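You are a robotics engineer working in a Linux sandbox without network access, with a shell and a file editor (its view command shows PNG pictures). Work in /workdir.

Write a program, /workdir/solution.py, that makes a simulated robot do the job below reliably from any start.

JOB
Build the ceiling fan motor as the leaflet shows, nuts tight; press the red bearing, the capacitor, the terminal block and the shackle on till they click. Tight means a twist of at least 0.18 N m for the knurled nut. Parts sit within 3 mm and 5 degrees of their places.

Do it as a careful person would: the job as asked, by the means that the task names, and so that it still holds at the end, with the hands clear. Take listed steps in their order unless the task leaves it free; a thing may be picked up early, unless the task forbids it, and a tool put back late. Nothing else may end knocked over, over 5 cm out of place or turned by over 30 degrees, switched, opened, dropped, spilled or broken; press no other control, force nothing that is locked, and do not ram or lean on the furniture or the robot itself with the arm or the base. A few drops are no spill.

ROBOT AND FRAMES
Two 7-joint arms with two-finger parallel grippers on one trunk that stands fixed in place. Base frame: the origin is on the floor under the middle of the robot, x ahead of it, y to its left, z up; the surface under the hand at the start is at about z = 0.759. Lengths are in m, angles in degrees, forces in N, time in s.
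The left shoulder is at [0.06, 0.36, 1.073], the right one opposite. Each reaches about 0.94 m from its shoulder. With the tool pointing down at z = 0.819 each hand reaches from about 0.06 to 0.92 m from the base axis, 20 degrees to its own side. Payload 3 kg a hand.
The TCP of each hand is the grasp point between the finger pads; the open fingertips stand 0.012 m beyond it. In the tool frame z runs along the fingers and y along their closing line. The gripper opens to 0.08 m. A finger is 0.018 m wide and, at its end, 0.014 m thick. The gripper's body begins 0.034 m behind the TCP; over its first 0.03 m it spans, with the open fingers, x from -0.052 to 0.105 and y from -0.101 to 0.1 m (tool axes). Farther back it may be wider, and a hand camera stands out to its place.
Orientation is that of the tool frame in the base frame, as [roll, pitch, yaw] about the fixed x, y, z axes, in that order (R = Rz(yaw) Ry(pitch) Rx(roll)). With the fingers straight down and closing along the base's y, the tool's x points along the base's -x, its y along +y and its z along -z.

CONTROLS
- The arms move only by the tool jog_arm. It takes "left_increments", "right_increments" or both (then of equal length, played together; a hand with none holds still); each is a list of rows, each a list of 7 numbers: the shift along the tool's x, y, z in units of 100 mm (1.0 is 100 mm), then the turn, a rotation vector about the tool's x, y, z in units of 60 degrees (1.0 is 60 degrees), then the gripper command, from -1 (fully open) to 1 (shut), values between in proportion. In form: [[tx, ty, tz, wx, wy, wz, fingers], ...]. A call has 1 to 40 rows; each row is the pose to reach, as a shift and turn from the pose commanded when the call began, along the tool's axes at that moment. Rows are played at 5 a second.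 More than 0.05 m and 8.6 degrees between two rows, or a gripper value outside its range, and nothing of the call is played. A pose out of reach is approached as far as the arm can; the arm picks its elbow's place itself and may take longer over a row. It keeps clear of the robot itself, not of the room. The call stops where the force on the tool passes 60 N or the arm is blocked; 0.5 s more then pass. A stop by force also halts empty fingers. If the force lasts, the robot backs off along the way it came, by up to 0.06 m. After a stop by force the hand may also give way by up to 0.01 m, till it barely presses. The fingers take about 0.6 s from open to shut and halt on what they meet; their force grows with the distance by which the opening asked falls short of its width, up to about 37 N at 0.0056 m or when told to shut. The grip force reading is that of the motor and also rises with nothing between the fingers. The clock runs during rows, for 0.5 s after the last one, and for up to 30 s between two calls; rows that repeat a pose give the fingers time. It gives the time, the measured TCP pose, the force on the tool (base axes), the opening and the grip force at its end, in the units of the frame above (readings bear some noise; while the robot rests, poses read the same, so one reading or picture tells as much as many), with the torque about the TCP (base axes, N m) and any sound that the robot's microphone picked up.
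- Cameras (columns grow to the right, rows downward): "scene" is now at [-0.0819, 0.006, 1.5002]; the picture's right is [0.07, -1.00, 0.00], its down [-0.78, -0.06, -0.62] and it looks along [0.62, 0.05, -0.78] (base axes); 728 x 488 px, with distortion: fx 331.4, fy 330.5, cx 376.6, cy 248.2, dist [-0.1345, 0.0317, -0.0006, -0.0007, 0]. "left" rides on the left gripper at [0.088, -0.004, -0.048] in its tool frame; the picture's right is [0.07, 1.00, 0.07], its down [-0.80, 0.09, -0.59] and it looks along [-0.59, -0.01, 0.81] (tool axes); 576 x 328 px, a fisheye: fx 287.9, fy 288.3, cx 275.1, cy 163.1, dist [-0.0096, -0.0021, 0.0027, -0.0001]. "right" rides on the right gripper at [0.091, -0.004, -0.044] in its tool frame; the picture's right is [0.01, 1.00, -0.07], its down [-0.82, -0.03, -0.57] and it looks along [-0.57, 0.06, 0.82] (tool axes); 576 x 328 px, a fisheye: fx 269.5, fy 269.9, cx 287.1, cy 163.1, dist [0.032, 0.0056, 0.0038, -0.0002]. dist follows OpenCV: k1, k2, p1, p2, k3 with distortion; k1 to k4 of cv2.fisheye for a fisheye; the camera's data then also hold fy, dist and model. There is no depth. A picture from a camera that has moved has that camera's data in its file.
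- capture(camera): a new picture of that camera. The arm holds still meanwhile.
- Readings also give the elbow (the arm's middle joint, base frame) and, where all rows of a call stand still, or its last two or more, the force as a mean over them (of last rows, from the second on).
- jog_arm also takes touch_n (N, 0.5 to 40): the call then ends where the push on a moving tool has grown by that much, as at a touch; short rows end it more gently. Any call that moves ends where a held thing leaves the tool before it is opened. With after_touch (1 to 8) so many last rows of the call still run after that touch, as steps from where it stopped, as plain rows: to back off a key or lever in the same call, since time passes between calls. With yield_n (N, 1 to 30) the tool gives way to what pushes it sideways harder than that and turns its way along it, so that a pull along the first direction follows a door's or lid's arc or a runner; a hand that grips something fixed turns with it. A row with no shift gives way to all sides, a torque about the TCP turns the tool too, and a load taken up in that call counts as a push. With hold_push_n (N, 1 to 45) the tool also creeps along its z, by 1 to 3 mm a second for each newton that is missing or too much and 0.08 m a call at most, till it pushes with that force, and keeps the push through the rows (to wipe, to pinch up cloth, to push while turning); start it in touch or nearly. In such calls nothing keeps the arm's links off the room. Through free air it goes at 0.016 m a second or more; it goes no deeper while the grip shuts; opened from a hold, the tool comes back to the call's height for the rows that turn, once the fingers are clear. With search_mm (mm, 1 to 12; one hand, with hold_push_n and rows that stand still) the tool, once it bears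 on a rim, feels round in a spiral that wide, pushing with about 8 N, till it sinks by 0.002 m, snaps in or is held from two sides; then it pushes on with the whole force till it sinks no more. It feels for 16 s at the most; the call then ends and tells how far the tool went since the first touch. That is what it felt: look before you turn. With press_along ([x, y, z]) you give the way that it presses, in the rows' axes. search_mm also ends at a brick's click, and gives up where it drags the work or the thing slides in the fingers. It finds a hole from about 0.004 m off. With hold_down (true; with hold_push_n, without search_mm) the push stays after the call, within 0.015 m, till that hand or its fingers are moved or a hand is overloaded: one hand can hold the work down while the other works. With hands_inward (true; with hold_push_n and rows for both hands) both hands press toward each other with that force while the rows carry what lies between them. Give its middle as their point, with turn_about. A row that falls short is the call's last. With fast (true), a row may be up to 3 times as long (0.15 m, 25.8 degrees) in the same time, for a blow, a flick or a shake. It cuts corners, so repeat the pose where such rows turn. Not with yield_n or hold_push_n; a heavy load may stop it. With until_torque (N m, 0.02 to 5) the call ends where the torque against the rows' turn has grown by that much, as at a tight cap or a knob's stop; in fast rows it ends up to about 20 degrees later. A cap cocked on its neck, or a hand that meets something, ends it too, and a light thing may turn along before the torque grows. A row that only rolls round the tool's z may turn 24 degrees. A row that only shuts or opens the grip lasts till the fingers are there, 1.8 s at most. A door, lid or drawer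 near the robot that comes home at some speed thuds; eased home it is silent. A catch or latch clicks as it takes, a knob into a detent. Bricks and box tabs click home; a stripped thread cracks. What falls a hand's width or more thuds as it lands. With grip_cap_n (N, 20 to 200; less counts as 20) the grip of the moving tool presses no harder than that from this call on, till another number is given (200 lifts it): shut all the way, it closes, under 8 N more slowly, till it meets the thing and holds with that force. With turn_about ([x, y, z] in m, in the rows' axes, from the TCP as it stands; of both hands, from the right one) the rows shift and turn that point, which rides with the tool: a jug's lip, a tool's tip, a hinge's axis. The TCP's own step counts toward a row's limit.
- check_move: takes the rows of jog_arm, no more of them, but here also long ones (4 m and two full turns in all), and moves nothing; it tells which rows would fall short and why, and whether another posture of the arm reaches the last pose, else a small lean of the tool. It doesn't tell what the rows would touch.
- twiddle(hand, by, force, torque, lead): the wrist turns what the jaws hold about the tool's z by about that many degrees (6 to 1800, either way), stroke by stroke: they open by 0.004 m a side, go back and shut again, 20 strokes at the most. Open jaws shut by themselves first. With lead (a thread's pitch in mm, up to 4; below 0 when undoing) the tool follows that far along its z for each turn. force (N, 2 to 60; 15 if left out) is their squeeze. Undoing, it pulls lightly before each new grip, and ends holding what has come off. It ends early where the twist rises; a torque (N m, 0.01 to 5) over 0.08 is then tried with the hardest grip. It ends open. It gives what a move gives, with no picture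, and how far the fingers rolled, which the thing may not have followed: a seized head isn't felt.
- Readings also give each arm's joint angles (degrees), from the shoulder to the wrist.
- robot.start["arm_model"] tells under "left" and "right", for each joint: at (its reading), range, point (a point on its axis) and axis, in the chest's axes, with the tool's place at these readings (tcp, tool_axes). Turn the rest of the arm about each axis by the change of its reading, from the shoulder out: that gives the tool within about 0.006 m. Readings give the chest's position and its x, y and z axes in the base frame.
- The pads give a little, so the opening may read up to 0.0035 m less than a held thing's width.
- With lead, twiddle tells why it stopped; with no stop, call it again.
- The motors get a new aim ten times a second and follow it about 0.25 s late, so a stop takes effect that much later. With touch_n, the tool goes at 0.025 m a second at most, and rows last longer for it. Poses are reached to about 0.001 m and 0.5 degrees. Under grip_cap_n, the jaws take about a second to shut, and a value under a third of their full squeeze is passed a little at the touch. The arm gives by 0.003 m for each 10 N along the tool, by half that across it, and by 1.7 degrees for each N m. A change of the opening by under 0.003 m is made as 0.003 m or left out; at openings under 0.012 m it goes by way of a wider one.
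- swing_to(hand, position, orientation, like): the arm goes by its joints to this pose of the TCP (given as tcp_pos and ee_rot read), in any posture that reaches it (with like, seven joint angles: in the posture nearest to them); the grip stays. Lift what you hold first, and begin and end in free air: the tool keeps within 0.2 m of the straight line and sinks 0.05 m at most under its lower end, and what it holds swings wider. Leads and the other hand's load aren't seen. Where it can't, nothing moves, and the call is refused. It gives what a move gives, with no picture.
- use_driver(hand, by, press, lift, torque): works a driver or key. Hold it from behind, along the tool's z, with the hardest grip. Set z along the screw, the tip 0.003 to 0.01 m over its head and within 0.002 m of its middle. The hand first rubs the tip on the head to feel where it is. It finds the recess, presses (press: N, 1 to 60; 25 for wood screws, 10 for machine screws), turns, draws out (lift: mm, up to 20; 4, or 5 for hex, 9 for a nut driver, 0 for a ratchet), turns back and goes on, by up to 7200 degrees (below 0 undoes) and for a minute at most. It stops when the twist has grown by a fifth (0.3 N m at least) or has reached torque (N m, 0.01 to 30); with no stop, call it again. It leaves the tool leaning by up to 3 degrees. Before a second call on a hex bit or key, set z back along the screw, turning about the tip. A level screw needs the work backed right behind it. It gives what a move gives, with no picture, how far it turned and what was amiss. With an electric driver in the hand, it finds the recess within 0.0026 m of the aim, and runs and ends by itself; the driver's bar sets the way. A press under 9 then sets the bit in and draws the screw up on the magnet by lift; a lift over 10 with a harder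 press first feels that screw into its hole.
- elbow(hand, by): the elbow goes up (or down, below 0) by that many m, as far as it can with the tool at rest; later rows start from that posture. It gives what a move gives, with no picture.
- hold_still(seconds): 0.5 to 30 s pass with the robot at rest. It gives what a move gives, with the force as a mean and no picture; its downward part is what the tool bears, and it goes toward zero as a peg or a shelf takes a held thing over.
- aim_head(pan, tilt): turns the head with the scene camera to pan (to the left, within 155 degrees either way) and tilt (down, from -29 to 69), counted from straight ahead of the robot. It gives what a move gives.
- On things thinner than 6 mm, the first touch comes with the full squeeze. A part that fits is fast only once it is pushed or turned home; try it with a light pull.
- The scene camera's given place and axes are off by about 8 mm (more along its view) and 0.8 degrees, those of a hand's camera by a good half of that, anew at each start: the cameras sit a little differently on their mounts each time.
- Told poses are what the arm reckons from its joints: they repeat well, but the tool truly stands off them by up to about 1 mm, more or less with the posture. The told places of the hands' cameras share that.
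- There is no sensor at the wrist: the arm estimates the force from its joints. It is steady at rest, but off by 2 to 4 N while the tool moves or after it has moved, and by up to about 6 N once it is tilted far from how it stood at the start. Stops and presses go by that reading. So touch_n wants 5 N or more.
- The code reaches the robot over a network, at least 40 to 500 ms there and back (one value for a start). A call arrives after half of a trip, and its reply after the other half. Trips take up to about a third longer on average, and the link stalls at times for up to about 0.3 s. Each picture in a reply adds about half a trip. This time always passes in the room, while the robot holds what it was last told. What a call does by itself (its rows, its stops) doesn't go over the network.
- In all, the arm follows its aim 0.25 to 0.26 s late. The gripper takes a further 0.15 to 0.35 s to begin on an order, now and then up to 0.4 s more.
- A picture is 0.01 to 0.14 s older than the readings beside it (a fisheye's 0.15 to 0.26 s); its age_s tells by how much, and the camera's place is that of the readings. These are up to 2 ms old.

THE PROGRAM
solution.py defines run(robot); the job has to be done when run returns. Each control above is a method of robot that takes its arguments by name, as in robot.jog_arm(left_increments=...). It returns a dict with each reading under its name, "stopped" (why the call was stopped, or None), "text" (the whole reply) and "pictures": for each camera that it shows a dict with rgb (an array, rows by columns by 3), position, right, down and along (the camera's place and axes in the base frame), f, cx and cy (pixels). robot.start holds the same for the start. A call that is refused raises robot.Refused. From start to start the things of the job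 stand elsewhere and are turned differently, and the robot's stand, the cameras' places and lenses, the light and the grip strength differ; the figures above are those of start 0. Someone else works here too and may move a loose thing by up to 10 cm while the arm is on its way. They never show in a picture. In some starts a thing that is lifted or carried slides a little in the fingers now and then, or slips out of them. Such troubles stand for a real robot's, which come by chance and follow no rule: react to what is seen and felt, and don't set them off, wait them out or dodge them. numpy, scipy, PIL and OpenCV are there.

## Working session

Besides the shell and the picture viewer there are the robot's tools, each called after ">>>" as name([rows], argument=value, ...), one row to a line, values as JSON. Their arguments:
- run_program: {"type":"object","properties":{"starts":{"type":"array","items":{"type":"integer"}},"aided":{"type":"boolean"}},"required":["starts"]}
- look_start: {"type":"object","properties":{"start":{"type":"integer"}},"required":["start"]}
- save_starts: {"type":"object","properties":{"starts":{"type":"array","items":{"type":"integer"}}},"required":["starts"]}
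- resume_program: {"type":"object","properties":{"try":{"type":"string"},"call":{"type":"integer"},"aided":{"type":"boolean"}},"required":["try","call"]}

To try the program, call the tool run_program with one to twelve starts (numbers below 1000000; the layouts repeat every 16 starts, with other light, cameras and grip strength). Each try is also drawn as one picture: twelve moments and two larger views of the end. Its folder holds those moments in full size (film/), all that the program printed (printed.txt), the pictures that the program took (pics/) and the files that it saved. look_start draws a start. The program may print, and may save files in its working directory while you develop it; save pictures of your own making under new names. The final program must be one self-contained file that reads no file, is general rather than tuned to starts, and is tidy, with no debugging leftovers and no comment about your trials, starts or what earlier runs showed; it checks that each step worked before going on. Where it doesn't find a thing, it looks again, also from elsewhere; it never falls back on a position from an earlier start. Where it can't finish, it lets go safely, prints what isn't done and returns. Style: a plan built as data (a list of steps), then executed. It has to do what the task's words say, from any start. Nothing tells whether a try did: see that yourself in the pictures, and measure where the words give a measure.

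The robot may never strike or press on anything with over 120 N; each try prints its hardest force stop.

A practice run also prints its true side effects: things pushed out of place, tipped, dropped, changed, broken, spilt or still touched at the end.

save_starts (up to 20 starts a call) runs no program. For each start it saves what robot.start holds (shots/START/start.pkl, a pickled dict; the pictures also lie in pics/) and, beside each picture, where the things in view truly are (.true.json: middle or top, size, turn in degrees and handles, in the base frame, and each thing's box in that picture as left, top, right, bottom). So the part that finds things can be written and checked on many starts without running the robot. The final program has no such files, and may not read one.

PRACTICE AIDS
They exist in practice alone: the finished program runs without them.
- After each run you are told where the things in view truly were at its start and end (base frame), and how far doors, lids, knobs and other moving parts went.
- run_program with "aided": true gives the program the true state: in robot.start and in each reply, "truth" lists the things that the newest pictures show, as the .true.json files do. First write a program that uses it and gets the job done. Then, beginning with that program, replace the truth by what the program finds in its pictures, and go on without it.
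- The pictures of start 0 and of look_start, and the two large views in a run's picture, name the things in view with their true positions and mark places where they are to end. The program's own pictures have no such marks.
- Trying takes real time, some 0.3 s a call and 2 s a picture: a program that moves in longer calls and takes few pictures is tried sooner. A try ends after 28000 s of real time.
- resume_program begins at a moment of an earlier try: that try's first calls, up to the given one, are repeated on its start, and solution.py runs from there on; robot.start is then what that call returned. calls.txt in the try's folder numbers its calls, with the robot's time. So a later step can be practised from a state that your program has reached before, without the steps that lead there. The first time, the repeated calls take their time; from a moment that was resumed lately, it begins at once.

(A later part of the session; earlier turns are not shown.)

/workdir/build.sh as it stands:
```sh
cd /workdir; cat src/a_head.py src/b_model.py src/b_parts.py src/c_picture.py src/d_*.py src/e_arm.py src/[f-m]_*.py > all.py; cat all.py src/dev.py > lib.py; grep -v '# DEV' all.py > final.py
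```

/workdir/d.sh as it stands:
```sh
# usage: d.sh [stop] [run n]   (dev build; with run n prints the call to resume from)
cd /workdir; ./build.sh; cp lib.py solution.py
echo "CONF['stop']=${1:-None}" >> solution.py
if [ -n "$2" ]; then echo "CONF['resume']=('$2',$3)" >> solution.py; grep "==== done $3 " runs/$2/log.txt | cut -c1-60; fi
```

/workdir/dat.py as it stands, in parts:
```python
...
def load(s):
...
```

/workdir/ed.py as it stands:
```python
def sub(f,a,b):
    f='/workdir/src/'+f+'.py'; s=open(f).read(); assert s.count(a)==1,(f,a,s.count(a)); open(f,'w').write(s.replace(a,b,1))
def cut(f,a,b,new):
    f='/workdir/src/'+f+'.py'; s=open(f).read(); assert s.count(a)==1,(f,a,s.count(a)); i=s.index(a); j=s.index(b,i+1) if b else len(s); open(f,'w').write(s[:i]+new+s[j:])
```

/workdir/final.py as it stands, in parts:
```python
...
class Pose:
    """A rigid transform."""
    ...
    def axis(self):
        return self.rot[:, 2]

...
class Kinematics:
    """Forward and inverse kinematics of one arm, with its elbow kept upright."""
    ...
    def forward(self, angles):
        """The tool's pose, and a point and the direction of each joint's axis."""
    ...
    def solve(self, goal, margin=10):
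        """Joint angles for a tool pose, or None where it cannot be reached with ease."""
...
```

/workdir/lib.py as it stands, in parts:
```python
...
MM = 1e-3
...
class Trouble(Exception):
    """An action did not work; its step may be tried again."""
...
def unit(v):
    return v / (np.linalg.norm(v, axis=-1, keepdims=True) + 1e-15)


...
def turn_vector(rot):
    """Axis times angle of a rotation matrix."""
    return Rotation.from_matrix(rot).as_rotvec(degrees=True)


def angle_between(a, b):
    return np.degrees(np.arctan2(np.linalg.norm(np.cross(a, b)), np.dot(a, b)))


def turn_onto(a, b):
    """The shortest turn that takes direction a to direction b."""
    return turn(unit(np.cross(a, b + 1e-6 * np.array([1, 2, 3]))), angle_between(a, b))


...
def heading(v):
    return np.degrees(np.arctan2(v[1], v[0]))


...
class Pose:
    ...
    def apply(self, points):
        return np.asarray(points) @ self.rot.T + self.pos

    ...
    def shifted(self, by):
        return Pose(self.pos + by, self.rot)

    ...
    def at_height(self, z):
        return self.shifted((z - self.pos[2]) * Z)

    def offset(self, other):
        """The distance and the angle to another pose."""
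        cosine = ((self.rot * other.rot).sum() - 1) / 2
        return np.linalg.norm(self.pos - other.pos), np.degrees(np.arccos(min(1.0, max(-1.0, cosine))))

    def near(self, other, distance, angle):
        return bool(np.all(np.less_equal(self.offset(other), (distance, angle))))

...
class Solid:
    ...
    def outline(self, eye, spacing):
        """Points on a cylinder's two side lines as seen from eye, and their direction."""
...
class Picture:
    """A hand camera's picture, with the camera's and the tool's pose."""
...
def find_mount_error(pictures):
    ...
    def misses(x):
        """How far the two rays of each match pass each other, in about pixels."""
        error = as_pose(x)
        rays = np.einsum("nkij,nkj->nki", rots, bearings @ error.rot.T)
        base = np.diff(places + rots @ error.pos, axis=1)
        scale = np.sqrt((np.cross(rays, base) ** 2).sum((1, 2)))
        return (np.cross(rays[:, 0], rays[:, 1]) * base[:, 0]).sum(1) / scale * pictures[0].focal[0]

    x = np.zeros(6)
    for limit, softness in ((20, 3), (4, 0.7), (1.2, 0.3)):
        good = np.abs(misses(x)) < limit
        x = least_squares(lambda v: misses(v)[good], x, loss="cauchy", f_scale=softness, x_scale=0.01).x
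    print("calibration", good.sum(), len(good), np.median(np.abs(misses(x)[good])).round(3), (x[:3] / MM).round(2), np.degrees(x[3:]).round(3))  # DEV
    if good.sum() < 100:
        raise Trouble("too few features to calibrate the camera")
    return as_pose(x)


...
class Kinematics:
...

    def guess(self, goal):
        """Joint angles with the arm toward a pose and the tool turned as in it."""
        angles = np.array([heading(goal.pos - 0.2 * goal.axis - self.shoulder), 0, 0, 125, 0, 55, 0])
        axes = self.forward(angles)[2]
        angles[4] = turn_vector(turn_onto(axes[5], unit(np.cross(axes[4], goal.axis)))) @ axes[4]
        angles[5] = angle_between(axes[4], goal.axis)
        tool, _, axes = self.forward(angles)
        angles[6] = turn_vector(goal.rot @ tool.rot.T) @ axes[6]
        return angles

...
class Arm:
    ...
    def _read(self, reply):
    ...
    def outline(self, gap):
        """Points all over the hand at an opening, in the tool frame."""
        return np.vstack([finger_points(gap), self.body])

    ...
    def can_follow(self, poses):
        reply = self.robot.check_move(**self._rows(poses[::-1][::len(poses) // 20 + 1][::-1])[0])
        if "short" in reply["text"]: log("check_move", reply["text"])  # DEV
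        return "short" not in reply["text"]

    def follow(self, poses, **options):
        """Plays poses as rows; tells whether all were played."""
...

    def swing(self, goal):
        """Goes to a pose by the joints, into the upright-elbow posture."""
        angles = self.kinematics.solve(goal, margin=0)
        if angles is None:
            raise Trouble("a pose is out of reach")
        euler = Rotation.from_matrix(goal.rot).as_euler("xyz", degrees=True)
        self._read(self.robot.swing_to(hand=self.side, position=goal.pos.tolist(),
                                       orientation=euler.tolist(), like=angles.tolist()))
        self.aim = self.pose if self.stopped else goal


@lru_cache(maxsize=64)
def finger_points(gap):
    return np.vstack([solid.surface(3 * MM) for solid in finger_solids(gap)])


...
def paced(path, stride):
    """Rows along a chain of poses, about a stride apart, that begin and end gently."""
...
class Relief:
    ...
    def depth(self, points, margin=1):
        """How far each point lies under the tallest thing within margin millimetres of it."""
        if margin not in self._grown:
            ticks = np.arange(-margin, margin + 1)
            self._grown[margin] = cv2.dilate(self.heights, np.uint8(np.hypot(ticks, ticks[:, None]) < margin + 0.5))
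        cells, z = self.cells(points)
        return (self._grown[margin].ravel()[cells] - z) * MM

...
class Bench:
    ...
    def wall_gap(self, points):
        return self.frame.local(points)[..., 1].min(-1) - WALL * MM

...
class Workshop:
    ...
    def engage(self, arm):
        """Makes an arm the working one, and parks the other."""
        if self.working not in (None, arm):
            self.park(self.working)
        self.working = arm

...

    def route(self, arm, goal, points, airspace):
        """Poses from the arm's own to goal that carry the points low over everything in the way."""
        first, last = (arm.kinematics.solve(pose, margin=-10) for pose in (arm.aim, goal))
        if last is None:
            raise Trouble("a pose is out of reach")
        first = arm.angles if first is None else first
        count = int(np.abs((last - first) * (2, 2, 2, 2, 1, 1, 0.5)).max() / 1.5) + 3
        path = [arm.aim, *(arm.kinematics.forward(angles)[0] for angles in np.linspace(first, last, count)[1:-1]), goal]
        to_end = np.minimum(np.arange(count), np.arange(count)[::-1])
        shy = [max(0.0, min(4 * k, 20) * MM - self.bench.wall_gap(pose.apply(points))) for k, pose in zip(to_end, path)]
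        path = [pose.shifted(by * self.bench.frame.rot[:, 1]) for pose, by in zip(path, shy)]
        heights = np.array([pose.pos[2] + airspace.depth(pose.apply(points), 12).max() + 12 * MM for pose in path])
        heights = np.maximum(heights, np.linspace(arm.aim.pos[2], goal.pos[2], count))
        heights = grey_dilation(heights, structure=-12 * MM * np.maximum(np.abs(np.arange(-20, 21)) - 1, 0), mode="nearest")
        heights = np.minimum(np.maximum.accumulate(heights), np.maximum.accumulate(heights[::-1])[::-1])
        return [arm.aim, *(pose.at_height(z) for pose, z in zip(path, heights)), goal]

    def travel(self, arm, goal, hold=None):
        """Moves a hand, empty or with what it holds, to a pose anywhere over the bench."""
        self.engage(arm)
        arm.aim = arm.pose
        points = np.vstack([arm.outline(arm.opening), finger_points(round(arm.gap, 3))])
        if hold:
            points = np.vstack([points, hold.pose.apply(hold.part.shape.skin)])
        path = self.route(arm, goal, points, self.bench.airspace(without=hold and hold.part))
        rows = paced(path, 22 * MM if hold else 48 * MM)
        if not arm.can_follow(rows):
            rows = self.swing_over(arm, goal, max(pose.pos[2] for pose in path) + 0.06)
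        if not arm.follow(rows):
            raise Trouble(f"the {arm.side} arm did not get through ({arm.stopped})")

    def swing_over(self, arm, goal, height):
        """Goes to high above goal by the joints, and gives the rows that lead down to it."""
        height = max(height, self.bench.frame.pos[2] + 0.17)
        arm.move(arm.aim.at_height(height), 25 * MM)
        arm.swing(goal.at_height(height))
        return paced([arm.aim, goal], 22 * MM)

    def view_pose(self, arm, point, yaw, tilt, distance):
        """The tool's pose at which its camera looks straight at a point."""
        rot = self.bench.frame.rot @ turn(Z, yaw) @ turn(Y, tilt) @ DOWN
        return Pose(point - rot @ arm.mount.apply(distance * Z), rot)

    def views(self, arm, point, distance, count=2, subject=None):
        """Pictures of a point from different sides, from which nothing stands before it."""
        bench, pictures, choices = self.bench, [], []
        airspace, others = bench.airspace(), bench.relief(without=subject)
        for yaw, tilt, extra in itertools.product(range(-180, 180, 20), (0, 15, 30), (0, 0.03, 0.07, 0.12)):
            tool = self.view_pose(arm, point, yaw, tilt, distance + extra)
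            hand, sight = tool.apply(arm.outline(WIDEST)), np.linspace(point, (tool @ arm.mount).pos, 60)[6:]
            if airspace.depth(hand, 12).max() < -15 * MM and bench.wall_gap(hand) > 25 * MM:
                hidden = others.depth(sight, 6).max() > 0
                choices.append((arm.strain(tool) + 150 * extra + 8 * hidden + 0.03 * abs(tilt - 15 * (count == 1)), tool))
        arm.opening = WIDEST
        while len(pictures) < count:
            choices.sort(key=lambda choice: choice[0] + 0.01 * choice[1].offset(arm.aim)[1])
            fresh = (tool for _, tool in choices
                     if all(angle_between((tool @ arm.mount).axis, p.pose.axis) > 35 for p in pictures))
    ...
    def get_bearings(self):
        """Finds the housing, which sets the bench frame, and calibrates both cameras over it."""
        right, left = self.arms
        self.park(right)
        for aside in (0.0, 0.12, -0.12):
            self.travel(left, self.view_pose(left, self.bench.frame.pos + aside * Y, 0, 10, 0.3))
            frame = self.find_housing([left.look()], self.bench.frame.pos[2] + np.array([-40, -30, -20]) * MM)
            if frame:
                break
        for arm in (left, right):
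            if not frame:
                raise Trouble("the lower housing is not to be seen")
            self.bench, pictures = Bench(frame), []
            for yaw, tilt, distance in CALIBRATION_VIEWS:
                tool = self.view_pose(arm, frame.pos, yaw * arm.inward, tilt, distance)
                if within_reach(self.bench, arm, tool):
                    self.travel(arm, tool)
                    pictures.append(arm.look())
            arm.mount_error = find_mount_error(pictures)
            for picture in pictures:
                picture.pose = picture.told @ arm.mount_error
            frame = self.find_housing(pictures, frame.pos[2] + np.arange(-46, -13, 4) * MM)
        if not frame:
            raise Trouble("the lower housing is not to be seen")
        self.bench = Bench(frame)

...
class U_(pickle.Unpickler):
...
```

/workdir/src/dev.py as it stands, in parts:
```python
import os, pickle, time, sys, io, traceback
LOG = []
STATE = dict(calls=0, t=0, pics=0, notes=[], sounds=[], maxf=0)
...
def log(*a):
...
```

```bash
cd /workdir
cat > t14.py <<'E'
from dat import *
import time
st=pickle.load(open('shots/0/start.pkl','rb'))
chest=Pose(st["chest position"], np.transpose(st["chest axes"]))
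for side in('left','right'):
    K=Kinematics(st['arm_model'][side],chest); print(side,K.limits.tolist(),K.axes.round(1).tolist(),K.rest)
    rng=np.random.default_rng(0); bad=0; n=0; t0=time.time()
    for i in range(200):
        q=rng.uniform([-60,-20,0,60,-120,20,-190],[60,60,0,150,120,150,100]); g,p,_=K.forward(q)
        if g.axis[2]>0 or np.linalg.norm((p[4]-p[0])[:2])<.24: continue
        s=K.solve(g); n+=1; bad+=s is None
    print(bad,n,(time.time()-t0)/n)
E
python t14.py
```

```text
left [[-164.0, 164.0], [-99.0, 99.0], [-164.0, 164.0], [6.0, 174.0], [-164.0, 164.0], [-33.0, 179.0], [-209.0, 119.0]] [[0.0, 0.0, -1.0], [0.1, 1.0, 0.0], [0.0, -0.0, -1.0], [0.1, 1.0, 0.0], [-0.9, 0.1, 0.4], [0.1, 1.0, 0.0], [0.0, -0.0, 1.0]] [ 4.0600e+00 -7.0000e-02 -1.0000e-01  1.1332e+02 -1.0000e-02  6.6760e+01
  3.9100e+00]
72 137 0.0033196550216117913
right [[-164.0, 164.0], [-99.0, 99.0], [-164.0, 164.0], [6.0, 174.0], [-164.0, 164.0], [-33.0, 179.0], [-209.0, 119.0]] [[0.0, 0.0, 1.0], [-0.2, 1.0, 0.0], [-0.1, -0.0, 1.0], [-0.3, 1.0, -0.0], [0.8, 0.2, -0.6], [-0.3, 1.0, 0.0], [0.0, 0.0, -1.0]] [ 10.71  -8.05   6.11 134.17   1.06  53.83  16.16]
1 137 0.001386188242557275
```

```bash
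cd /workdir && python - <<'E'
from ed import *
sub('e_arm',"np.array([heading(goal.pos - 0.2 * goal.axis - self.shoulder), 0,","np.array([heading(goal.pos - 0.2 * goal.axis - self.shoulder) * self.axes[0, 2], 0,")
E
./d.sh 7; python t14.py | grep -v '\['
```

```text
  3.9100e+00]
81 137 0.0031708905296604127
1 137 0.0014296883214129149
```

>>> run_program(starts=[0])

```text
start 0: the program ran to its end; ended at 193 s after 134 calls; force stops 0; side effects: stator work was pushed out of place; picture: runs/025_start0/film.png
truly, at the start (base frame, m): rotor ring middle [0.569, -0.259, 0.776], turned -96.0 degrees; rewound stator middle [0.555, -0.429, 0.828], turned -96.0 degrees; brass spacer middle [0.443, -0.31, 0.773], turned -96.0 degrees; blue sealed bearing middle [0.449, -0.255, 0.773], turned -96.0 degrees; upper motor cover middle [0.51, 0.423, 0.787], turned -36.0 degrees; red fibre washer middle [0.567, 0.161, 0.777], turned 171.0 degrees; red fibre washer middle [0.557, 0.118, 0.777], turned -160.0 degrees; red fibre washer middle [0.52, 0.168, 0.777], turned 171.0 degrees; red fibre washer middle [0.51, 0.12, 0.777], turned -15.0 degrees; black nylon collar middle [0.357, -0.503, 0.771], turned -64.0 degrees; capacitor carrier middle [0.377, -0.243, 0.786], turned -96.0 degrees; red sealed bearing middle [0.455, -0.195, 0.773], turned -96.0 degrees; knurled nut middle [0.409, 0.229, 0.779], turned 176.0 degrees; knurled nut middle [0.355, 0.126, 0.779], turned 67.0 degrees; knurled nut middle [0.367, 0.192, 0.779], turned -47.0 degrees; knurled nut middle [0.368, 0.151, 0.779], turned -144.0 degrees
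truly, at the end (base frame, m): rotor ring middle [0.569, -0.259, 0.776], turned -96.0 degrees; rewound stator middle [0.555, -0.429, 0.828], turned -96.0 degrees; brass spacer middle [0.443, -0.31, 0.773], turned -96.0 degrees; blue sealed bearing middle [0.449, -0.255, 0.773], turned -96.0 degrees; upper motor cover middle [0.51, 0.423, 0.787], turned -36.0 degrees; red fibre washer middle [0.567, 0.161, 0.777], turned 171.0 degrees; red fibre washer middle [0.557, 0.118, 0.777], turned -160.0 degrees; red fibre washer middle [0.52, 0.168, 0.777], turned 171.0 degrees; red fibre washer middle [0.51, 0.12, 0.777], turned -15.0 degrees; black nylon collar middle [0.357, -0.503, 0.771], turned -64.0 degrees; capacitor carrier middle [0.377, -0.243, 0.786], turned -96.0 degrees; red sealed bearing middle [0.455, -0.195, 0.773], turned -96.0 degrees; knurled nut middle [0.409, 0.229, 0.779], turned 176.0 degrees; knurled nut middle [0.355, 0.126, 0.779], turned 67.0 degrees; knurled nut middle [0.367, 0.192, 0.779], turned -47.0 degrees; knurled nut middle [0.368, 0.151, 0.779], turned -144.0 degrees
calibration 139 384 0.176 [  0.53 -15.83  23.89] [-0.077  0.072 -0.262]
find the parts: the lower housing is not to be seen
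calibration 154 436 0.147 [-1.9   4.6  -2.87] [-0.024  0.099 -0.288]
find the parts: the lower housing is not to be seen
calibration 135 401 0.154 [  0.99 -20.08  32.43] [-0.06   0.191 -0.346]
find the parts: the lower housing is not to be seen
find the parts: the lower housing is not to be seen
find the parts: the lower housing is not to be seen
calibration 81 213 0.284 [ -2.    15.87 -15.15] [-0.041 -0.007 -0.447]
find the parts: too few features to calibrate the camera
Not done: find the parts; press in the red bearing; lay in the rotor ring; stand the stator in the bearing; slide on the brass spacer; slide on the blue bearing; put on the upper cover; put on washer 1; put on washer 2; put on washer 3; put on washer 4; put on nut 1; put on nut 2; put on nut 3; put on nut 4; tighten the nuts; slide on the collar; slide on the carrier; press on the terminal block; press on the capacitor; press on the shackle
sounds | notes [] | maxF 3 pics 31 cpu 17
```

View /workdir/runs/025_start0/film.png

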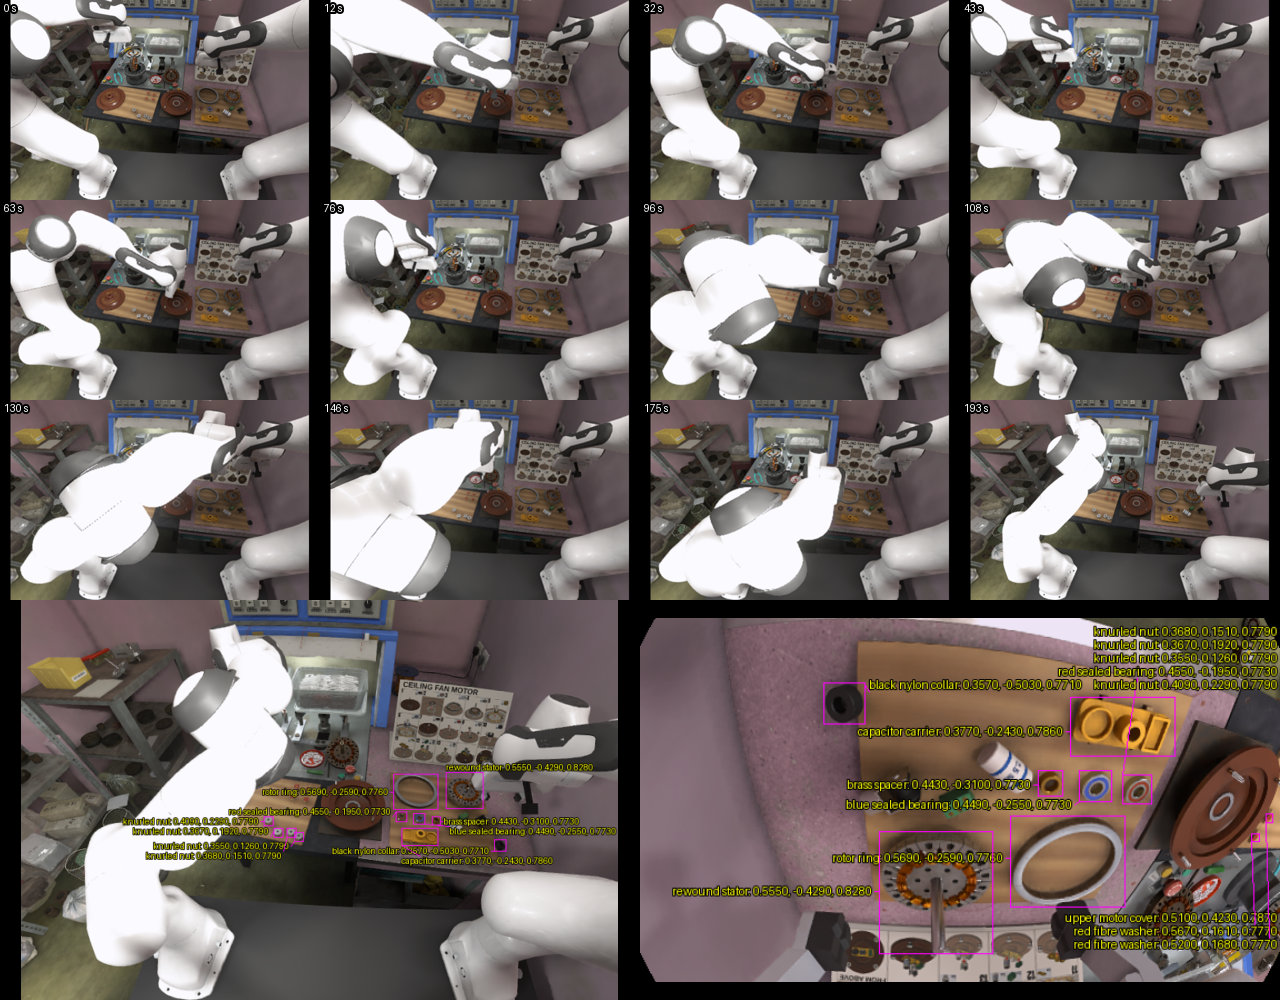

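```bash
cd /workdir && cat runs/025_start0/log.txt | cut -c1-150 | head -20; head -12 runs/025_start0/calls.txt | cut -c1-250; ls runs/025_start0; cat > lp.py <<'E'
from dat import *
def pic(run,n):
    d,e,t,gap,w,side,call,j=pickle.load(open(f'/workdir/runs/{run}/p/{n}.pkl','rb')); d['rgb']=cv2.imdecode(np.frombuffer(j,np.uint8),1)
    p=Picture(d,Pose(*e),Pose(*t),gap); p.white=w; p.side=side; p.call=call; return p
def ck(run,n): return U_(open(f'/workdir/runs/{run}/ck{n}.pkl','rb')).load()[0]
E
python -c "
from lp import *
for n in range(1,32):
    p=pic('025_start0',n); print(n,p.call,p.tool.pos.round(3),round(p.tool.yaw-180),round(180-p.tool.tilt),end=' | ')
"
```

```text
   9    8 p3 housing 0.59
  24   29 p8 housing 0.19
  24   29 p8 TROUBLE find the parts the lower housing is not to be seen ['attempt', 'do', 'get_bearings']
  34   47 p9 housing 0.53
  49   67 p14 housing 0.13
  49   67 p14 TROUBLE find the parts the lower housing is not to be seen ['attempt', 'do', 'get_bearings']
  59   85 p15 housing 0.60
  74  105 p20 housing 0.08
  74  105 p20 TROUBLE find the parts the lower housing is not to be seen ['attempt', 'do', 'get_bearings']
  84  123 p21 housing 0.12
  87  126 p22 housing 0.13
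  90  130 p23 housing 0.12
  90  130 p23 TROUBLE find the parts the lower housing is not to be seen ['attempt', 'do', 'get_bearings']
  99  143 p24 housing 0.11
 102  146 p25 housing 0.12
 105  150 p26 housing 0.12
 105  150 p26 TROUBLE find the parts the lower housing is not to be seen ['attempt', 'do', 'get_bearings']
 114  163 p27 housing 0.53
 126  180 p31 TROUBLE find the parts too few features to calibrate the camera ['attempt', 'do', 'get_bearings', 'find_mount_error']
 134  193 p31 END [('lower housing', [468.7, -34.7, 783.4])]
1 0.2 s capture
2 0.8 s capture
3 1.3 s check_move
4 3.3 s jog_arm
5 3.7 s check_move
6 5.0 s jog_arm
7 5.4 s check_move
8 8.5 s jog_arm
9 8.8 s capture
10 10.0 s check_move
11 11.6 s jog_arm
12 12.0 s capture
calls.txt
film
film.png
log.txt
p
pics
printed.txt
solution.py
1 1 [ 0.523 -0.219  1.03 ] 0 0 | 2 2 [0.614 0.322 1.106] 0 0 | 3 9 [0.446 0.007 1.017] -360 10 | 4 12 [ 0.385 -0.02   1.003] -6 0 | 5 15 [ 0.454 -0.049  0.914] -311 0 | 6 18 [ 0.461 -0.03   0.899] -5 0 | 7 21 [ 0.485 -0.022  0.905] -116 0 | 8 24 [ 0.503 -0.038  0.923] -176 0 | 9 34 [ 0.423 -0.023  1.043] -5 10 | 10 37 [ 0.379 -0.026  1.003] -1 0 | 11 40 [ 0.45  -0.052  0.914] -306 0 | 12 43 [ 0.456 -0.029  0.899] -1 0 | 13 46 [ 0.482 -0.02   0.907] -111 0 | 14 49 [ 0.502 -0.037  0.922] -171 0 | 15 59 [ 0.415 -0.028  0.982] -1 10 | 16 62 [ 0.386 -0.019  1.002] -5 0 | 17 65 [ 0.454 -0.052  0.913] -311 0 | 18 68 [ 0.462 -0.028  0.898] -5 0 | 19 71 [ 0.49  -0.021  0.906] -115 0 | 20 74 [ 0.508 -0.039  0.921] -176 0 | 21 84 [ 0.428 -0.025  1.059] -5 10 | 22 87 [0.427 0.096 1.058] -6 10 | 23 90 [ 0.425 -0.144  1.057] -5 10 | 24 99 [ 0.427 -0.025  1.055] -5 10 | 25 102 [0.426 0.096 1.058] -5 10 | 26 105 [ 0.426 -0.144  1.058] -5 10 | 27 114 [ 0.426 -0.024  1.057] -5 10 | 28 117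 [0.39  0.013 1.003] -27 0 | 29 120 [ 0.442 -0.043  0.915] -332 0 | 30 123 [ 0.458 -0.023  0.898] -27 0 | 31 126 [ 0.488 -0.025  0.906] -137 0 | 
```

```bash
cd /workdir && python - <<'E'
from ed import *
cut('e_arm','        angles = np.array([heading(goal.pos','        tool, _, axes = self.forward(angles)','''        sense = np.sign(self.axes[0, 2])  # the two arms mirror each other
        angles = np.array([sense * heading(goal.pos - 0.2 * goal.axis - self.shoulder), 0, 0, 125, 0, 55, 0])
        axes = self.forward(angles)[2]
        angles[4] = turn_vector(turn_onto(axes[5], unit(np.cross(sense * axes[4], goal.axis)))) @ axes[4]
        angles[5] = angle_between(sense * axes[4], goal.axis)
''')
sub('e_arm','''    def guess(self, goal):''','''    def sweep(self, first, last):
        """The tool's poses on the way from one set of joint angles to another."""
        count = int(np.abs((last - first) * (4, 4, 4, 4, 2, 2, 1)).max() / 4) + 3
        return [self.forward(angles)[0] for angles in np.linspace(first, last, count)]

    def guess(self, goal):''')
cut('e_arm','    def swing(self, goal):','@lru_cache','''    def swing(self, goal, angles):
        """Goes to a pose by the joints, into the posture of those angles; tells whether it could."""
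        euler = Rotation.from_matrix(goal.rot).as_euler("xyz", degrees=True)
        try:
            self._read(self.robot.swing_to(hand=self.side, position=goal.pos.tolist(),
                                           orientation=euler.tolist(), like=angles.tolist()))
        except self.robot.Refused:
            log("NOTE", "swing refused", sys.exc_info()[1])  # DEV
            return False
        self.aim = self.pose
        if np.abs(self.angles - angles).max() > 8 or not self.pose.near(goal, 2 * MM, 1): log("NOTE", "swing off", (self.angles - angles) * MM, self.pose.offset(goal))  # DEV
        if self.stopped:
            raise Trouble(f"the {self.side} arm was stopped ({self.stopped})")
        return True


''')
cut('h_shop','    def route(self','    def view_pose','''    def travel(self, arm, goal, hold=None):
        """Moves a hand to a pose anywhere over the bench: briskly if it is empty, else low and gently."""
        self.engage(arm)
        arm.aim = arm.pose
        points = np.vstack([arm.outline(arm.opening), finger_points(round(arm.gap, 3))])
        if hold:
            points = np.vstack([points, hold.pose.apply(hold.part.shape.skin)])
        airspace = self.bench.airspace(without=hold and hold.part)
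        for way in (self.glide, self.swing) if hold else (self.swing, self.glide):
            path = way(arm, goal, points, airspace)
            if path:
                if not arm.follow(paced(path, 22 * MM if hold else 45 * MM)):
                    raise Trouble(f"the {arm.side} arm did not get through ({arm.stopped})")
                return
        raise Trouble(f"there is no way for the {arm.side} arm")

    def glide(self, arm, goal, points, airspace):
        """A path to goal that carries the points just over everything in the way, or None."""
        first, last = (arm.kinematics.solve(pose, margin=-10) for pose in (arm.aim, goal))
        if last is None:
            return None
        path = [arm.aim, *arm.kinematics.sweep(arm.angles if first is None else first, last)[1:-1], goal]
        for k, pose in enumerate(path):
            wanted = min(4 * k, 4 * (len(path) - 1 - k), 20) * MM
            path[k] = pose.shifted(max(0.0, wanted - self.bench.wall_gap(pose.apply(points))) * self.bench.frame.rot[:, 1])
        heights = np.array([pose.pos[2] + airspace.depth(pose.apply(points), 12).max() + 12 * MM for pose in path])
        heights = np.maximum(heights, min(arm.aim.pos[2], goal.pos[2]))
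        heights[[0, -1]] = np.maximum(heights[[0, -1]], (arm.aim.pos[2], goal.pos[2]))
        heights = grey_dilation(heights, structure=-10 * MM * np.maximum(np.abs(np.arange(-25, 26)) - 1, 0), mode="nearest")
        heights = np.minimum(np.maximum.accumulate(heights), np.maximum.accumulate(heights[::-1])[::-1])
        path = [arm.aim, *(pose.at_height(z) for pose, z in zip(path, heights)), goal]
        return path if arm.can_follow(path[1:]) else None

    def swing(self, arm, goal, points, airspace):
        """Rises as far as needed and swings over goal by the joints; gives the path from there, or None."""
        over = goal
        for _ in range(4):
            angles = arm.kinematics.solve(over, margin=0)
            if angles is None:
                break
            sweep = arm.kinematics.sweep(arm.angles, angles)
            swept = np.array([pose.apply(points) for pose in sweep])
            if self.bench.wall_gap(swept).min() < 15 * MM:
                break
            lacks = airspace.depth(swept, 12).max(1) + 14 * MM
            if lacks.max() < 0:
                return arm.swing(over, angles) and [arm.aim, goal]
            lower_end = min(arm.aim.pos[2], over.pos[2])
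            height = max(max(pose.pos[2], lower_end) + lack for pose, lack in zip(sweep, lacks) if lack >= 0) + 8 * MM
            over = goal.at_height(max(over.pos[2], height))
            if arm.aim.pos[2] < height and not arm.follow(paced([arm.aim, arm.aim.at_height(height)], 35 * MM)):
                break
        return None

''')
sub('h_shop','''            if frame:
                break
''','''            if frame:
                frame = Pose(frame.pos)
                break
''')
sub('c_picture','    print("calibration", good.sum(), len(good), np.median(np.abs(misses(x)[good])).round(3), (x[:3] / MM).round(2), np.degrees(x[3:]).round(3))  # DEV','    log("calibration", good.sum(), len(good), np.median(np.abs(misses(x)[good])), x[:3], np.degrees(x[3:]) * MM)  # DEV')
sub('c_picture','    if good.sum() < 100:','    if good.sum() < 100 or np.linalg.norm(x[:3]) > 25 * MM:')
E
./d.sh 7; python t14.py | grep -v '\['
```

```text
  3.9100e+00]
1 137 0.0014675968754900633
1 137 0.001426251265254334
```

>>> run_program(starts=[0])

```text
start 0: the program crashed; ended at 160 s after 108 calls; force stops 0; side effects: none; picture: runs/026_start0/film.png
truly, at the start (base frame, m): rotor ring middle [0.569, -0.259, 0.776], turned -96.0 degrees; rewound stator middle [0.555, -0.429, 0.828], turned -96.0 degrees; brass spacer middle [0.443, -0.31, 0.773], turned -96.0 degrees; blue sealed bearing middle [0.449, -0.255, 0.773], turned -96.0 degrees; upper motor cover middle [0.51, 0.423, 0.787], turned -36.0 degrees; red fibre washer middle [0.567, 0.161, 0.777], turned 171.0 degrees; red fibre washer middle [0.557, 0.118, 0.777], turned -160.0 degrees; red fibre washer middle [0.52, 0.168, 0.777], turned 171.0 degrees; red fibre washer middle [0.51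, 0.12, 0.777], turned -15.0 degrees; black nylon collar middle [0.357, -0.503, 0.771], turned -64.0 degrees; capacitor carrier middle [0.377, -0.243, 0.786], turned -96.0 degrees; red sealed bearing middle [0.455, -0.195, 0.773], turned -96.0 degrees; knurled nut middle [0.409, 0.229, 0.779], turned 176.0 degrees; knurled nut middle [0.355, 0.126, 0.779], turned 67.0 degrees; knurled nut middle [0.367, 0.192, 0.779], turned -47.0 degrees; knurled nut middle [0.368, 0.151, 0.779], turned -144.0 degrees
truly, at the end (base frame, m): rotor ring middle [0.569, -0.259, 0.776], turned -96.0 degrees; rewound stator middle [0.555, -0.429, 0.828], turned -96.0 degrees; brass spacer middle [0.443, -0.31, 0.773], turned -96.0 degrees; blue sealed bearing middle [0.449, -0.255, 0.773], turned -96.0 degrees; upper motor cover middle [0.51, 0.423, 0.787], turned -36.0 degrees; red fibre washer middle [0.567, 0.161, 0.777], turned 171.0 degrees; red fibre washer middle [0.557, 0.118, 0.777], turned -160.0 degrees; red fibre washer middle [0.52, 0.168, 0.777], turned 171.0 degrees; red fibre washer middle [0.51, 0.12, 0.777], turned -15.0 degrees; black nylon collar middle [0.357, -0.503, 0.771], turned -64.0 degrees; capacitor carrier middle [0.377, -0.243, 0.786], turned -96.0 degrees; red sealed bearing middle [0.455, -0.195, 0.773], turned -96.0 degrees; knurled nut middle [0.409, 0.229, 0.779], turned 176.0 degrees; knurled nut middle [0.355, 0.126, 0.779], turned 67.0 degrees; knurled nut middle [0.367, 0.192, 0.779], turned -47.0 degrees; knurled nut middle [0.368, 0.151, 0.779], turned -144.0 degrees
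Traceback (most recent call last):
  File "solution.py", line 1952, in run
    _run(STATE["robot"])
    ~~~~^^^^^^^^^^^^^^^^
  File "solution.py", line 1881, in run
    while plan and attempt(plan[0], shop):
                   ~~~~~~~^^^^^^^^^^^^^^^
  File "solution.py", line 1860, in attempt
    step.do(shop)
    ~~~~~~~^^^^^^
  File "solution.py", line 1565, in do
    shop.bench.search(shop.survey())
    ~~~~~~~~~~~~~~~~~^^^^^^^^^^^^^^^
  File "solution.py", line 1070, in search
    FINDS[shape.name] = finds  # DEV
    ^^^^^
NameError: name 'FINDS' is not defined. Did you mean: 'FINE'?
```

```bash
cd /workdir && sed -i 's/^LOG = \[\]/FINDS = {}/' src/dev.py && ./d.sh 7 && wc -l src/[a-m]_*.py | tail -14 && cut -c1-170 runs/026_start0/log.txt
```

```text
  118 src/a_head.py
  214 src/b_model.py
   59 src/b_parts.py
  171 src/c_picture.py
   84 src/d_vision.py
   85 src/d_wide.py
  203 src/e_arm.py
  198 src/f_bench.py
  107 src/g_grasp.py
  202 src/h_shop.py
  111 src/i_hold.py
  274 src/j_steps.py
   60 src/m_plan.py
 1886 total
   9   11 p3 housing 0.60
  36   50 p11 calibration 541 1383 0.18 (-1.2 3.3 0.6) (0.1 -0.1 -0.0)
  36   50 p11 housing 0.62
  64   95 p19 calibration 523 1390 0.21 (2.5 -2.0 -6.8) (-0.1 0.4 0.0)
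  64   95 p19 housing 0.60
```

>>> run_program(starts=[0])

```text
start 0: the program ran to its end; ended at 785 s after 469 calls; force stops 0; side effects: none; picture: runs/027_start0/film.png
truly, at the start (base frame, m): rotor ring middle [0.569, -0.259, 0.776], turned -96.0 degrees; rewound stator middle [0.555, -0.429, 0.828], turned -96.0 degrees; brass spacer middle [0.443, -0.31, 0.773], turned -96.0 degrees; blue sealed bearing middle [0.449, -0.255, 0.773], turned -96.0 degrees; upper motor cover middle [0.51, 0.423, 0.787], turned -36.0 degrees; red fibre washer middle [0.567, 0.161, 0.777], turned 171.0 degrees; red fibre washer middle [0.557, 0.118, 0.777], turned -160.0 degrees; red fibre washer middle [0.52, 0.168, 0.777], turned 171.0 degrees; red fibre washer middle [0.51, 0.12, 0.777], turned -15.0 degrees; black nylon collar middle [0.357, -0.503, 0.771], turned -64.0 degrees; capacitor carrier middle [0.377, -0.243, 0.786], turned -96.0 degrees; red sealed bearing middle [0.455, -0.195, 0.773], turned -96.0 degrees; knurled nut middle [0.409, 0.229, 0.779], turned 176.0 degrees; knurled nut middle [0.355, 0.126, 0.779], turned 67.0 degrees; knurled nut middle [0.367, 0.192, 0.779], turned -47.0 degrees; knurled nut middle [0.368, 0.151, 0.779], turned -144.0 degrees
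truly, at the end (base frame, m): rewound stator middle [0.476, -0.036, 0.847], turned -100.0 degrees; upper motor cover middle [0.476, -0.036, 0.831], turned -96.0 degrees; red fibre washer middle [0.567, 0.161, 0.777], turned 171.0 degrees; red fibre washer middle [0.557, 0.119, 0.777], turned -160.0 degrees; red fibre washer middle [0.52, 0.168, 0.777], turned 171.0 degrees; red fibre washer middle [0.51, 0.12, 0.777], turned -15.0 degrees; black nylon collar middle [0.357, -0.503, 0.771], turned -64.0 degrees; capacitor carrier middle [0.377, -0.243, 0.786], turned -96.0 degrees; knurled nut middle [0.409, 0.229, 0.779], turned 176.0 degrees; knurled nut middle [0.355, 0.126, 0.779], turned 67.0 degrees; knurled nut middle [0.367, 0.192, 0.779], turned -47.0 degrees; knurled nut middle [0.368, 0.151, 0.779], turned -144.0 degrees; can capacitor middle [0.422, -0.363, 0.782], turned -41.0 degrees; terminal block middle [0.459, -0.405, 0.777], turned -152.0 degrees; hanging shackle middle [0.446, -0.47, 0.78], turned -156.0 degrees; wound stator middle [0.744, 0.308, 0.9], turned 126.0 degrees
stand the stator in the bearing: the stator is not home
slide on the blue bearing: the right arm did not get through (stopped in row 5 (right hand): the held thing left the tool; the commanded pose is now the measured one)
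The motor is built.
sounds 160:snap | notes ['10:NOTE swing off (-8.7 0.1 8.7 -0.2 0.5 0.', '108:NOTE swing off (18.5 -0.0 -18.5 -0.1 -0.', '191:SLID', '380:SLID', '446:motor not seen 0.00', '463:NOTE swing off (10.6 -0.1 -10.6 0.1 -0.1', '466:NOTE swing off (10.6 -0.1 -10.6 0.2 0.0 '] | maxF 18 pics 97 cpu 78
```

```bash
cd /workdir && sed -n '24,400p' runs/027_start0/log.txt | grep -v 'swing off' | cut -c1-135 | sed 's/^ *\([0-9]*\) *[0-9]* /\1 /'
```

```text
107 p33 found washer (556.2 118.6 777.1) tilt 0.00 [0.53, 0.56, 0.55, 0.55, 0.17, 0.19, 0.19, 0.13]
107 p33 ==== done 1 find the parts q [[-5, -7, -3, 136, 0, 50, -7], [37, -9, 2, 153, 1, 36, -7]]
115 p35 examine red bearing 0.69 (454.6 -195.5 773.1) tilt 0.00 yaw 8.21 change (-0.1 -0.1 0.0)
115 p35 plan red bearing right cost 4.11 pitch 15.00 open 52.00 yaws -301.79 -295.60 tilts 15.00 15.00 6564
122 p37 motor 0.66 (475.3 -36.6 810.1) moved (0.0 -0.1 0.0) 0.12
122 p37   guide lower housing (-0.0 -0.0 0.0) -0.00
125 p38 hover 0.69 (0.0 0.1 0.0) 1.90 (0.1 0.3 0.0)
134 p38 gripped True 33.50 35.00 (-0.6 0.7 -0.6)
135 p39 in hand 0.67 (-0.2 0.0 -0.7) -0.87
139 p40 in hand 0.66 (-0.4 0.0 -0.6) -1.19
139 p40 unmoved 0.66
139 p40 motor 0.53 (475.4 -36.4 810.1) moved (0.1 0.3 0.0) 0.01
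139 p40   guide lower housing (-0.0 0.0 0.0) 0.00
144 p40 lower 7 (0.7 -0.2 0.6) F (-1.6 -0.1 1.9) 
154 p42 inspect 0.72 (0.5 -0.2 1.3) tilt 0.00 yaw 2.84
154 p42 motor 0.63 (475.5 -36.5 810.1) moved (0.1 -0.2 0.0) 0.04
154 p42   guide red bearing (-0.1 0.2 0.0) 0.73
160 p42   ~ ['heard: snap']
160 p42   stopped stopped in row 7 (right hand): the force on the tool changed by as much as was asked; the commanded pose now li
160 p42   press 0.70 0.13 heard: snap
168 p44 inspect 0.71 (0.3 -0.4 -0.0) tilt 0.00 yaw 1.49
168 p44 motor 0.62 (475.6 -36.8 810.1) moved (0.2 -0.3 0.0) -0.01
168 p44   guide red bearing (-0.2 0.3 0.0) 0.17
168 p44 ==== done 2 press in the red bearing q [[37, 18, 3, 131, -1, 31, -94], [12, 0, -18, 129, 0, 51, -6]]
174 p46 examine rotor ring 0.70 (568.9 -258.8 776.1) tilt 0.00 yaw -0.43 change (-0.4 -0.5 1.7)
174 p46 plan rotor ring right cost 2.95 pitch 0.00 open 28.50 yaws -300.43 -295.45 tilts 0.00 0.00 7560
177 p47 hover 0.65 (0.1 0.1 0.0) -0.50 (-0.0 0.4 0.0)
186 p47 gripped True 11.20 11.50 (-0.3 0.1 -0.1)
187 p48 in hand 0.44 (-0.6 0.0 0.0) -0.45
191 p49 in hand 0.51 (-0.6 0.0 3.6) -0.70
191 p49 unmoved 0.11
191 p49 SLID
191 p49 motor 0.47 (476.0 -36.4 810.1) moved (0.3 0.5 0.0) 0.01
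191 p49   guide lower housing (0.0 0.0 0.0) 0.00
196 p49 lower 7 (0.0 0.2 1.8) F (-0.1 -1.6 1.7) 
206 p51 inspect 0.83 (0.2 0.2 -0.7) tilt 0.00 yaw -0.20
206 p51 motor 0.68 (475.7 -36.6 810.1) moved (-0.2 -0.2 0.0) -0.09
206 p51   guide rotor ring (0.2 0.2 0.0) -0.09
206 p51 ==== done 3 lay in the rotor ring q [[40, 10, -2, 134, 1, 37, 63], [12, 0, -18, 129, 0, 51, -6]]
212 p53 examine stator 0.40 (555.2 -429.5 827.8) tilt 0.00 yaw -0.13 change (-0.1 -0.5 0.0)
212 p53 found capacitor (423.5 -365.1 784.3) tilt 90.00 [0.37, 0.06, 0.07, 0.06, 0.04]
212 p53 plan stator right cost 2.46 pitch 0.00 open 31.00 yaws -320.13 -323.86 tilts 0.00 0.00 12960
216 p54 hover 0.40 (0.1 0.0 0.0) 0.07 (0.1 0.0 0.0)
225 p54 gripped True 14.00 14.00 (-0.2 -0.3 -0.1)
226 p55 in hand 0.40 (0.0 0.0 -1.0) -0.27
230 p56 in hand 0.47 (0.1 0.0 -1.2) -0.23
230 p56 unmoved 0.47
230 p56 motor 0.48 (475.9 -36.5 810.1) moved (0.1 0.1 0.0) -0.03
230 p56   guide red bearing (0.0 0.0 0.0) 0.00
235 p56 lower 7 (-0.8 -0.0 -0.2) F (-0.9 -1.6 -14.2) 
245 p58 inspect 0.44 (-0.1 -1.0 3.5) tilt 0.00 yaw 0.20
245 p58 motor 0.66 (475.8 -36.4 810.1) moved (-0.0 0.1 0.0) 0.02
245 p58 TROUBLE stand the stator in the bearing the stator is not home ['attempt', 'do']
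251 p60 examine stator 0.40 (474.7 -37.2 849.9) tilt 0.00 yaw -3.80 change (-1.1 0.4 0.0)
251 p60 plan stator right cost 2.13 pitch 0.00 open 31.00 yaws -303.80 -303.88 tilts 0.00 0.00 12960
255 p61 hover 0.39 (-0.1 -0.0 0.0) 0.02 (-0.2 0.1 0.0)
264 p61 gripped True 14.00 14.00 (0.2 -0.3 0.4)
265 p62 in hand 0.44 (0.2 0.0 -0.7) -0.06
269 p63 in hand 0.32 (1.8 0.0 2.3) -1.40
269 p63 unmoved 0.28
269 p63 motor 0.51 (475.8 -36.3 810.1) moved (-0.0 0.1 0.0) -0.22
269 p63   guide red bearing (0.0 0.0 0.0) 0.00
274 p63   stopped stopped in row 8 (right hand): the force on the tool changed by as much as was asked; the commanded pose now li
274 p63 lower 7 (-0.3 -0.5 3.9) F (0.1 -0.6 -13.3) 
275 p63 lower 22 (-0.2 -0.4 3.8) F (-2.2 -1.6 -3.9) 
285 p65 inspect 0.48 (0.1 -0.0 0.6) tilt 0.00 yaw -0.10
285 p65 motor 0.56 (476.0 -36.4 810.1) moved (0.2 -0.1 0.0) 0.32
285 p65   guide stator (-0.2 0.1 0.0) -0.00
285 p65 ==== done 4 stand the stator in the bearing q [[40, 7, -2, 132, 0, 41, 63], [12, 0, -18, 129, 0, 51, -6]]
292 p67 examine brass spacer 0.69 (443.2 -309.8 773.6) tilt 0.00 yaw 3.18 change (-0.2 -0.3 -0.0)
292 p67 plan brass spacer right cost 6.17 pitch 15.00 open 40.00 yaws -316.82 -313.88 tilts 15.00 15.00 7020
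295 p68 hover 0.72 (0.1 0.1 0.0) -0.59 (0.4 0.1 0.0)
304 p68 gripped True 22.00 23.00 (-0.0 0.4 0.1)
305 p69 in hand 0.69 (-3.5 0.0 2.2) -2.71
309 p70 in hand 0.58 (-4.5 0.0 3.2) -3.82
309 p70 unmoved 0.53
309 p70 motor 0.59 (476.0 -36.5 810.1) moved (0.0 -0.1 0.0) -0.11
309 p70   guide stator (-0.0 -0.1 0.0) 0.03
314 p70   stopped stopped in row 30 (right hand): the force on the tool changed by as much as was asked; the commanded pose now l
314 p70 lower 7 (0.5 0.4 38.4) F (0.8 -1.1 1.1) 
325 p72 inspect 0.23 (0.2 0.6 0.1) tilt 0.00 yaw -0.74
325 p72 motor 0.55 (476.1 -36.2 810.1) moved (0.1 0.3 0.0) -0.09
325 p72   guide brass spacer (-0.0 -0.2 0.0) -0.09
325 p72 ==== done 5 slide on the brass spacer q [[38, 10, 2, 141, -33, 21, -104], [12, 0, -18, 129, 0, 51, -6]]
332 p74 examine blue bearing 0.76 (448.8 -255.1 773.1) tilt 0.00 yaw 0.44 change (0.1 -0.1 0.0)
332 p74 plan blue bearing right cost 5.66 pitch 15.00 open 52.00 yaws -319.56 -314.05 tilts 15.00 15.00 11592
335 p75 hover 0.78 (0.0 0.1 0.0) 1.22 (0.1 0.3 0.0)
344 p75 gripped True 33.10 35.00 (-0.1 0.2 -0.1)
345 p76 in hand 0.76 (0.1 0.0 -0.3) -0.99
348 p76   stopped stopped in row 5 (right hand): the held thing left the tool; the commanded pose is now the measured one (476.0 
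348 p76 TROUBLE slide on the blue bearing the right arm did not get through (stopped in row 5 (right hand): the held thing left t
357 p79 found blue bearing (454.6 -246.5 773.1) tilt 0.00 [0.76, 0.06, 0.05, 0.19, 0.17]
363 p81 examine blue bearing 0.74 (454.5 -246.5 773.1) tilt 0.00 yaw 5.51 change (-0.1 0.0 -0.0)
363 p81 plan blue bearing right cost 5.71 pitch 15.00 open 52.00 yaws -294.49 -294.05 tilts 15.00 15.00 11052
366 p82 hover 0.76 (0.1 0.1 0.0) 1.52 (0.1 0.2 0.0)
375 p82 gripped True 33.10 35.00 (-0.8 0.6 -0.1)
376 p83 in hand 0.78 (-0.5 0.0 0.3) -0.62
380 p84 in hand 0.65 (-2.0 0.0 0.2) -1.61
380 p84 unmoved 0.52
380 p84 SLID
380 p84 motor 0.60 (476.0 -36.4 810.1) moved (-0.0 -0.2 0.0) 0.09
380 p84   guide stator (0.1 0.2 0.0) 0.01
385 p84   stopped stopped in row 7 (right hand): the force on the tool changed by as much as was asked; the commanded pose now li
385 p84 lower 7 (0.1 0.5 71.7) F (0.2 -0.1 0.6) 
386 p84   stopped stopped in row 29 (right hand): the force on the tool changed by as much as was asked; the commanded pose now l
386 p84 lower 22 (0.7 0.9 27.7) F (0.9 1.1 -0.7) 
396 p86 inspect 0.60 (0.1 -0.0 28.5) tilt 0.00 yaw 1.00
396 p86 motor 0.56 (475.9 -36.1 810.1) moved (-0.1 0.2 0.0) 0.11
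404 p86   press 5.80 0.53 
405 p86   press 9.30 0.03 
406 p86   press 13.60 0.03 
407 p86   press 16.40 0.23 
415 p88 inspect 0.65 (-0.1 -0.5 0.1) tilt 0.00 yaw -3.34
415 p88 motor 0.57 (476.0 -36.2 810.1) moved (0.1 -0.1 0.0) -0.04
415 p88 ==== done 6 slide on the blue bearing q [[37, 12, 3, 131, -1, 37, -94], [12, 0, -18, 129, 0, 51, -6]]
423 p90 examine upper cover 0.71 (510.5 422.5 787.1) tilt 0.00 yaw 53.93 change (-0.1 -0.3 0.0)
423 p90 plan upper cover left cost 8.46 pitch 45.00 open 63.00 yaws -351.07 -48.86 tilts 45.00 45.00 1152
429 p92 motor 0.60 (475.7 -36.0 810.1) moved (-0.3 0.2 0.0) -0.42
429 p92   guide stator (-0.2 -0.1 0.0) 0.04
432 p93 hover 0.69 (0.0 0.1 0.0) 0.02 (0.1 0.3 0.0)
441 p93 gripped True 44.30 46.00 (0.5 0.3 0.4)
442 p94 in hand 0.72 (0.1 0.0 0.1) 0.35
446 p95 in hand 0.63 (-0.3 0.0 0.1) 0.58
446 p95 unmoved 0.59
446 p95 motor not seen 0.00
451 p95   stopped stopped in row 40 (left hand): the force on the tool changed by as much as was asked; the commanded pose now li
451 p95 lower 7 (-0.0 -0.7 22.6) F (3.6 -2.5 -4.7) 
461 p97 inspect 0.58 (0.1 0.2 0.1) tilt 0.00 yaw -1.54
461 p97 motor 0.52 (475.7 -36.0 810.1) moved (-0.0 0.0 0.0) 0.07
461 p97   guide upper cover (0.0 -0.0 0.0) -0.08
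461 p97 ==== done 7 put on the upper cover q [[-4, -7, -4, 136, -1, 51, -7], [47, 11, -2, 126, 0, 43, 39]]
469 p97 END [('lower housing', [475.7, -36.0, 822.3])]
```

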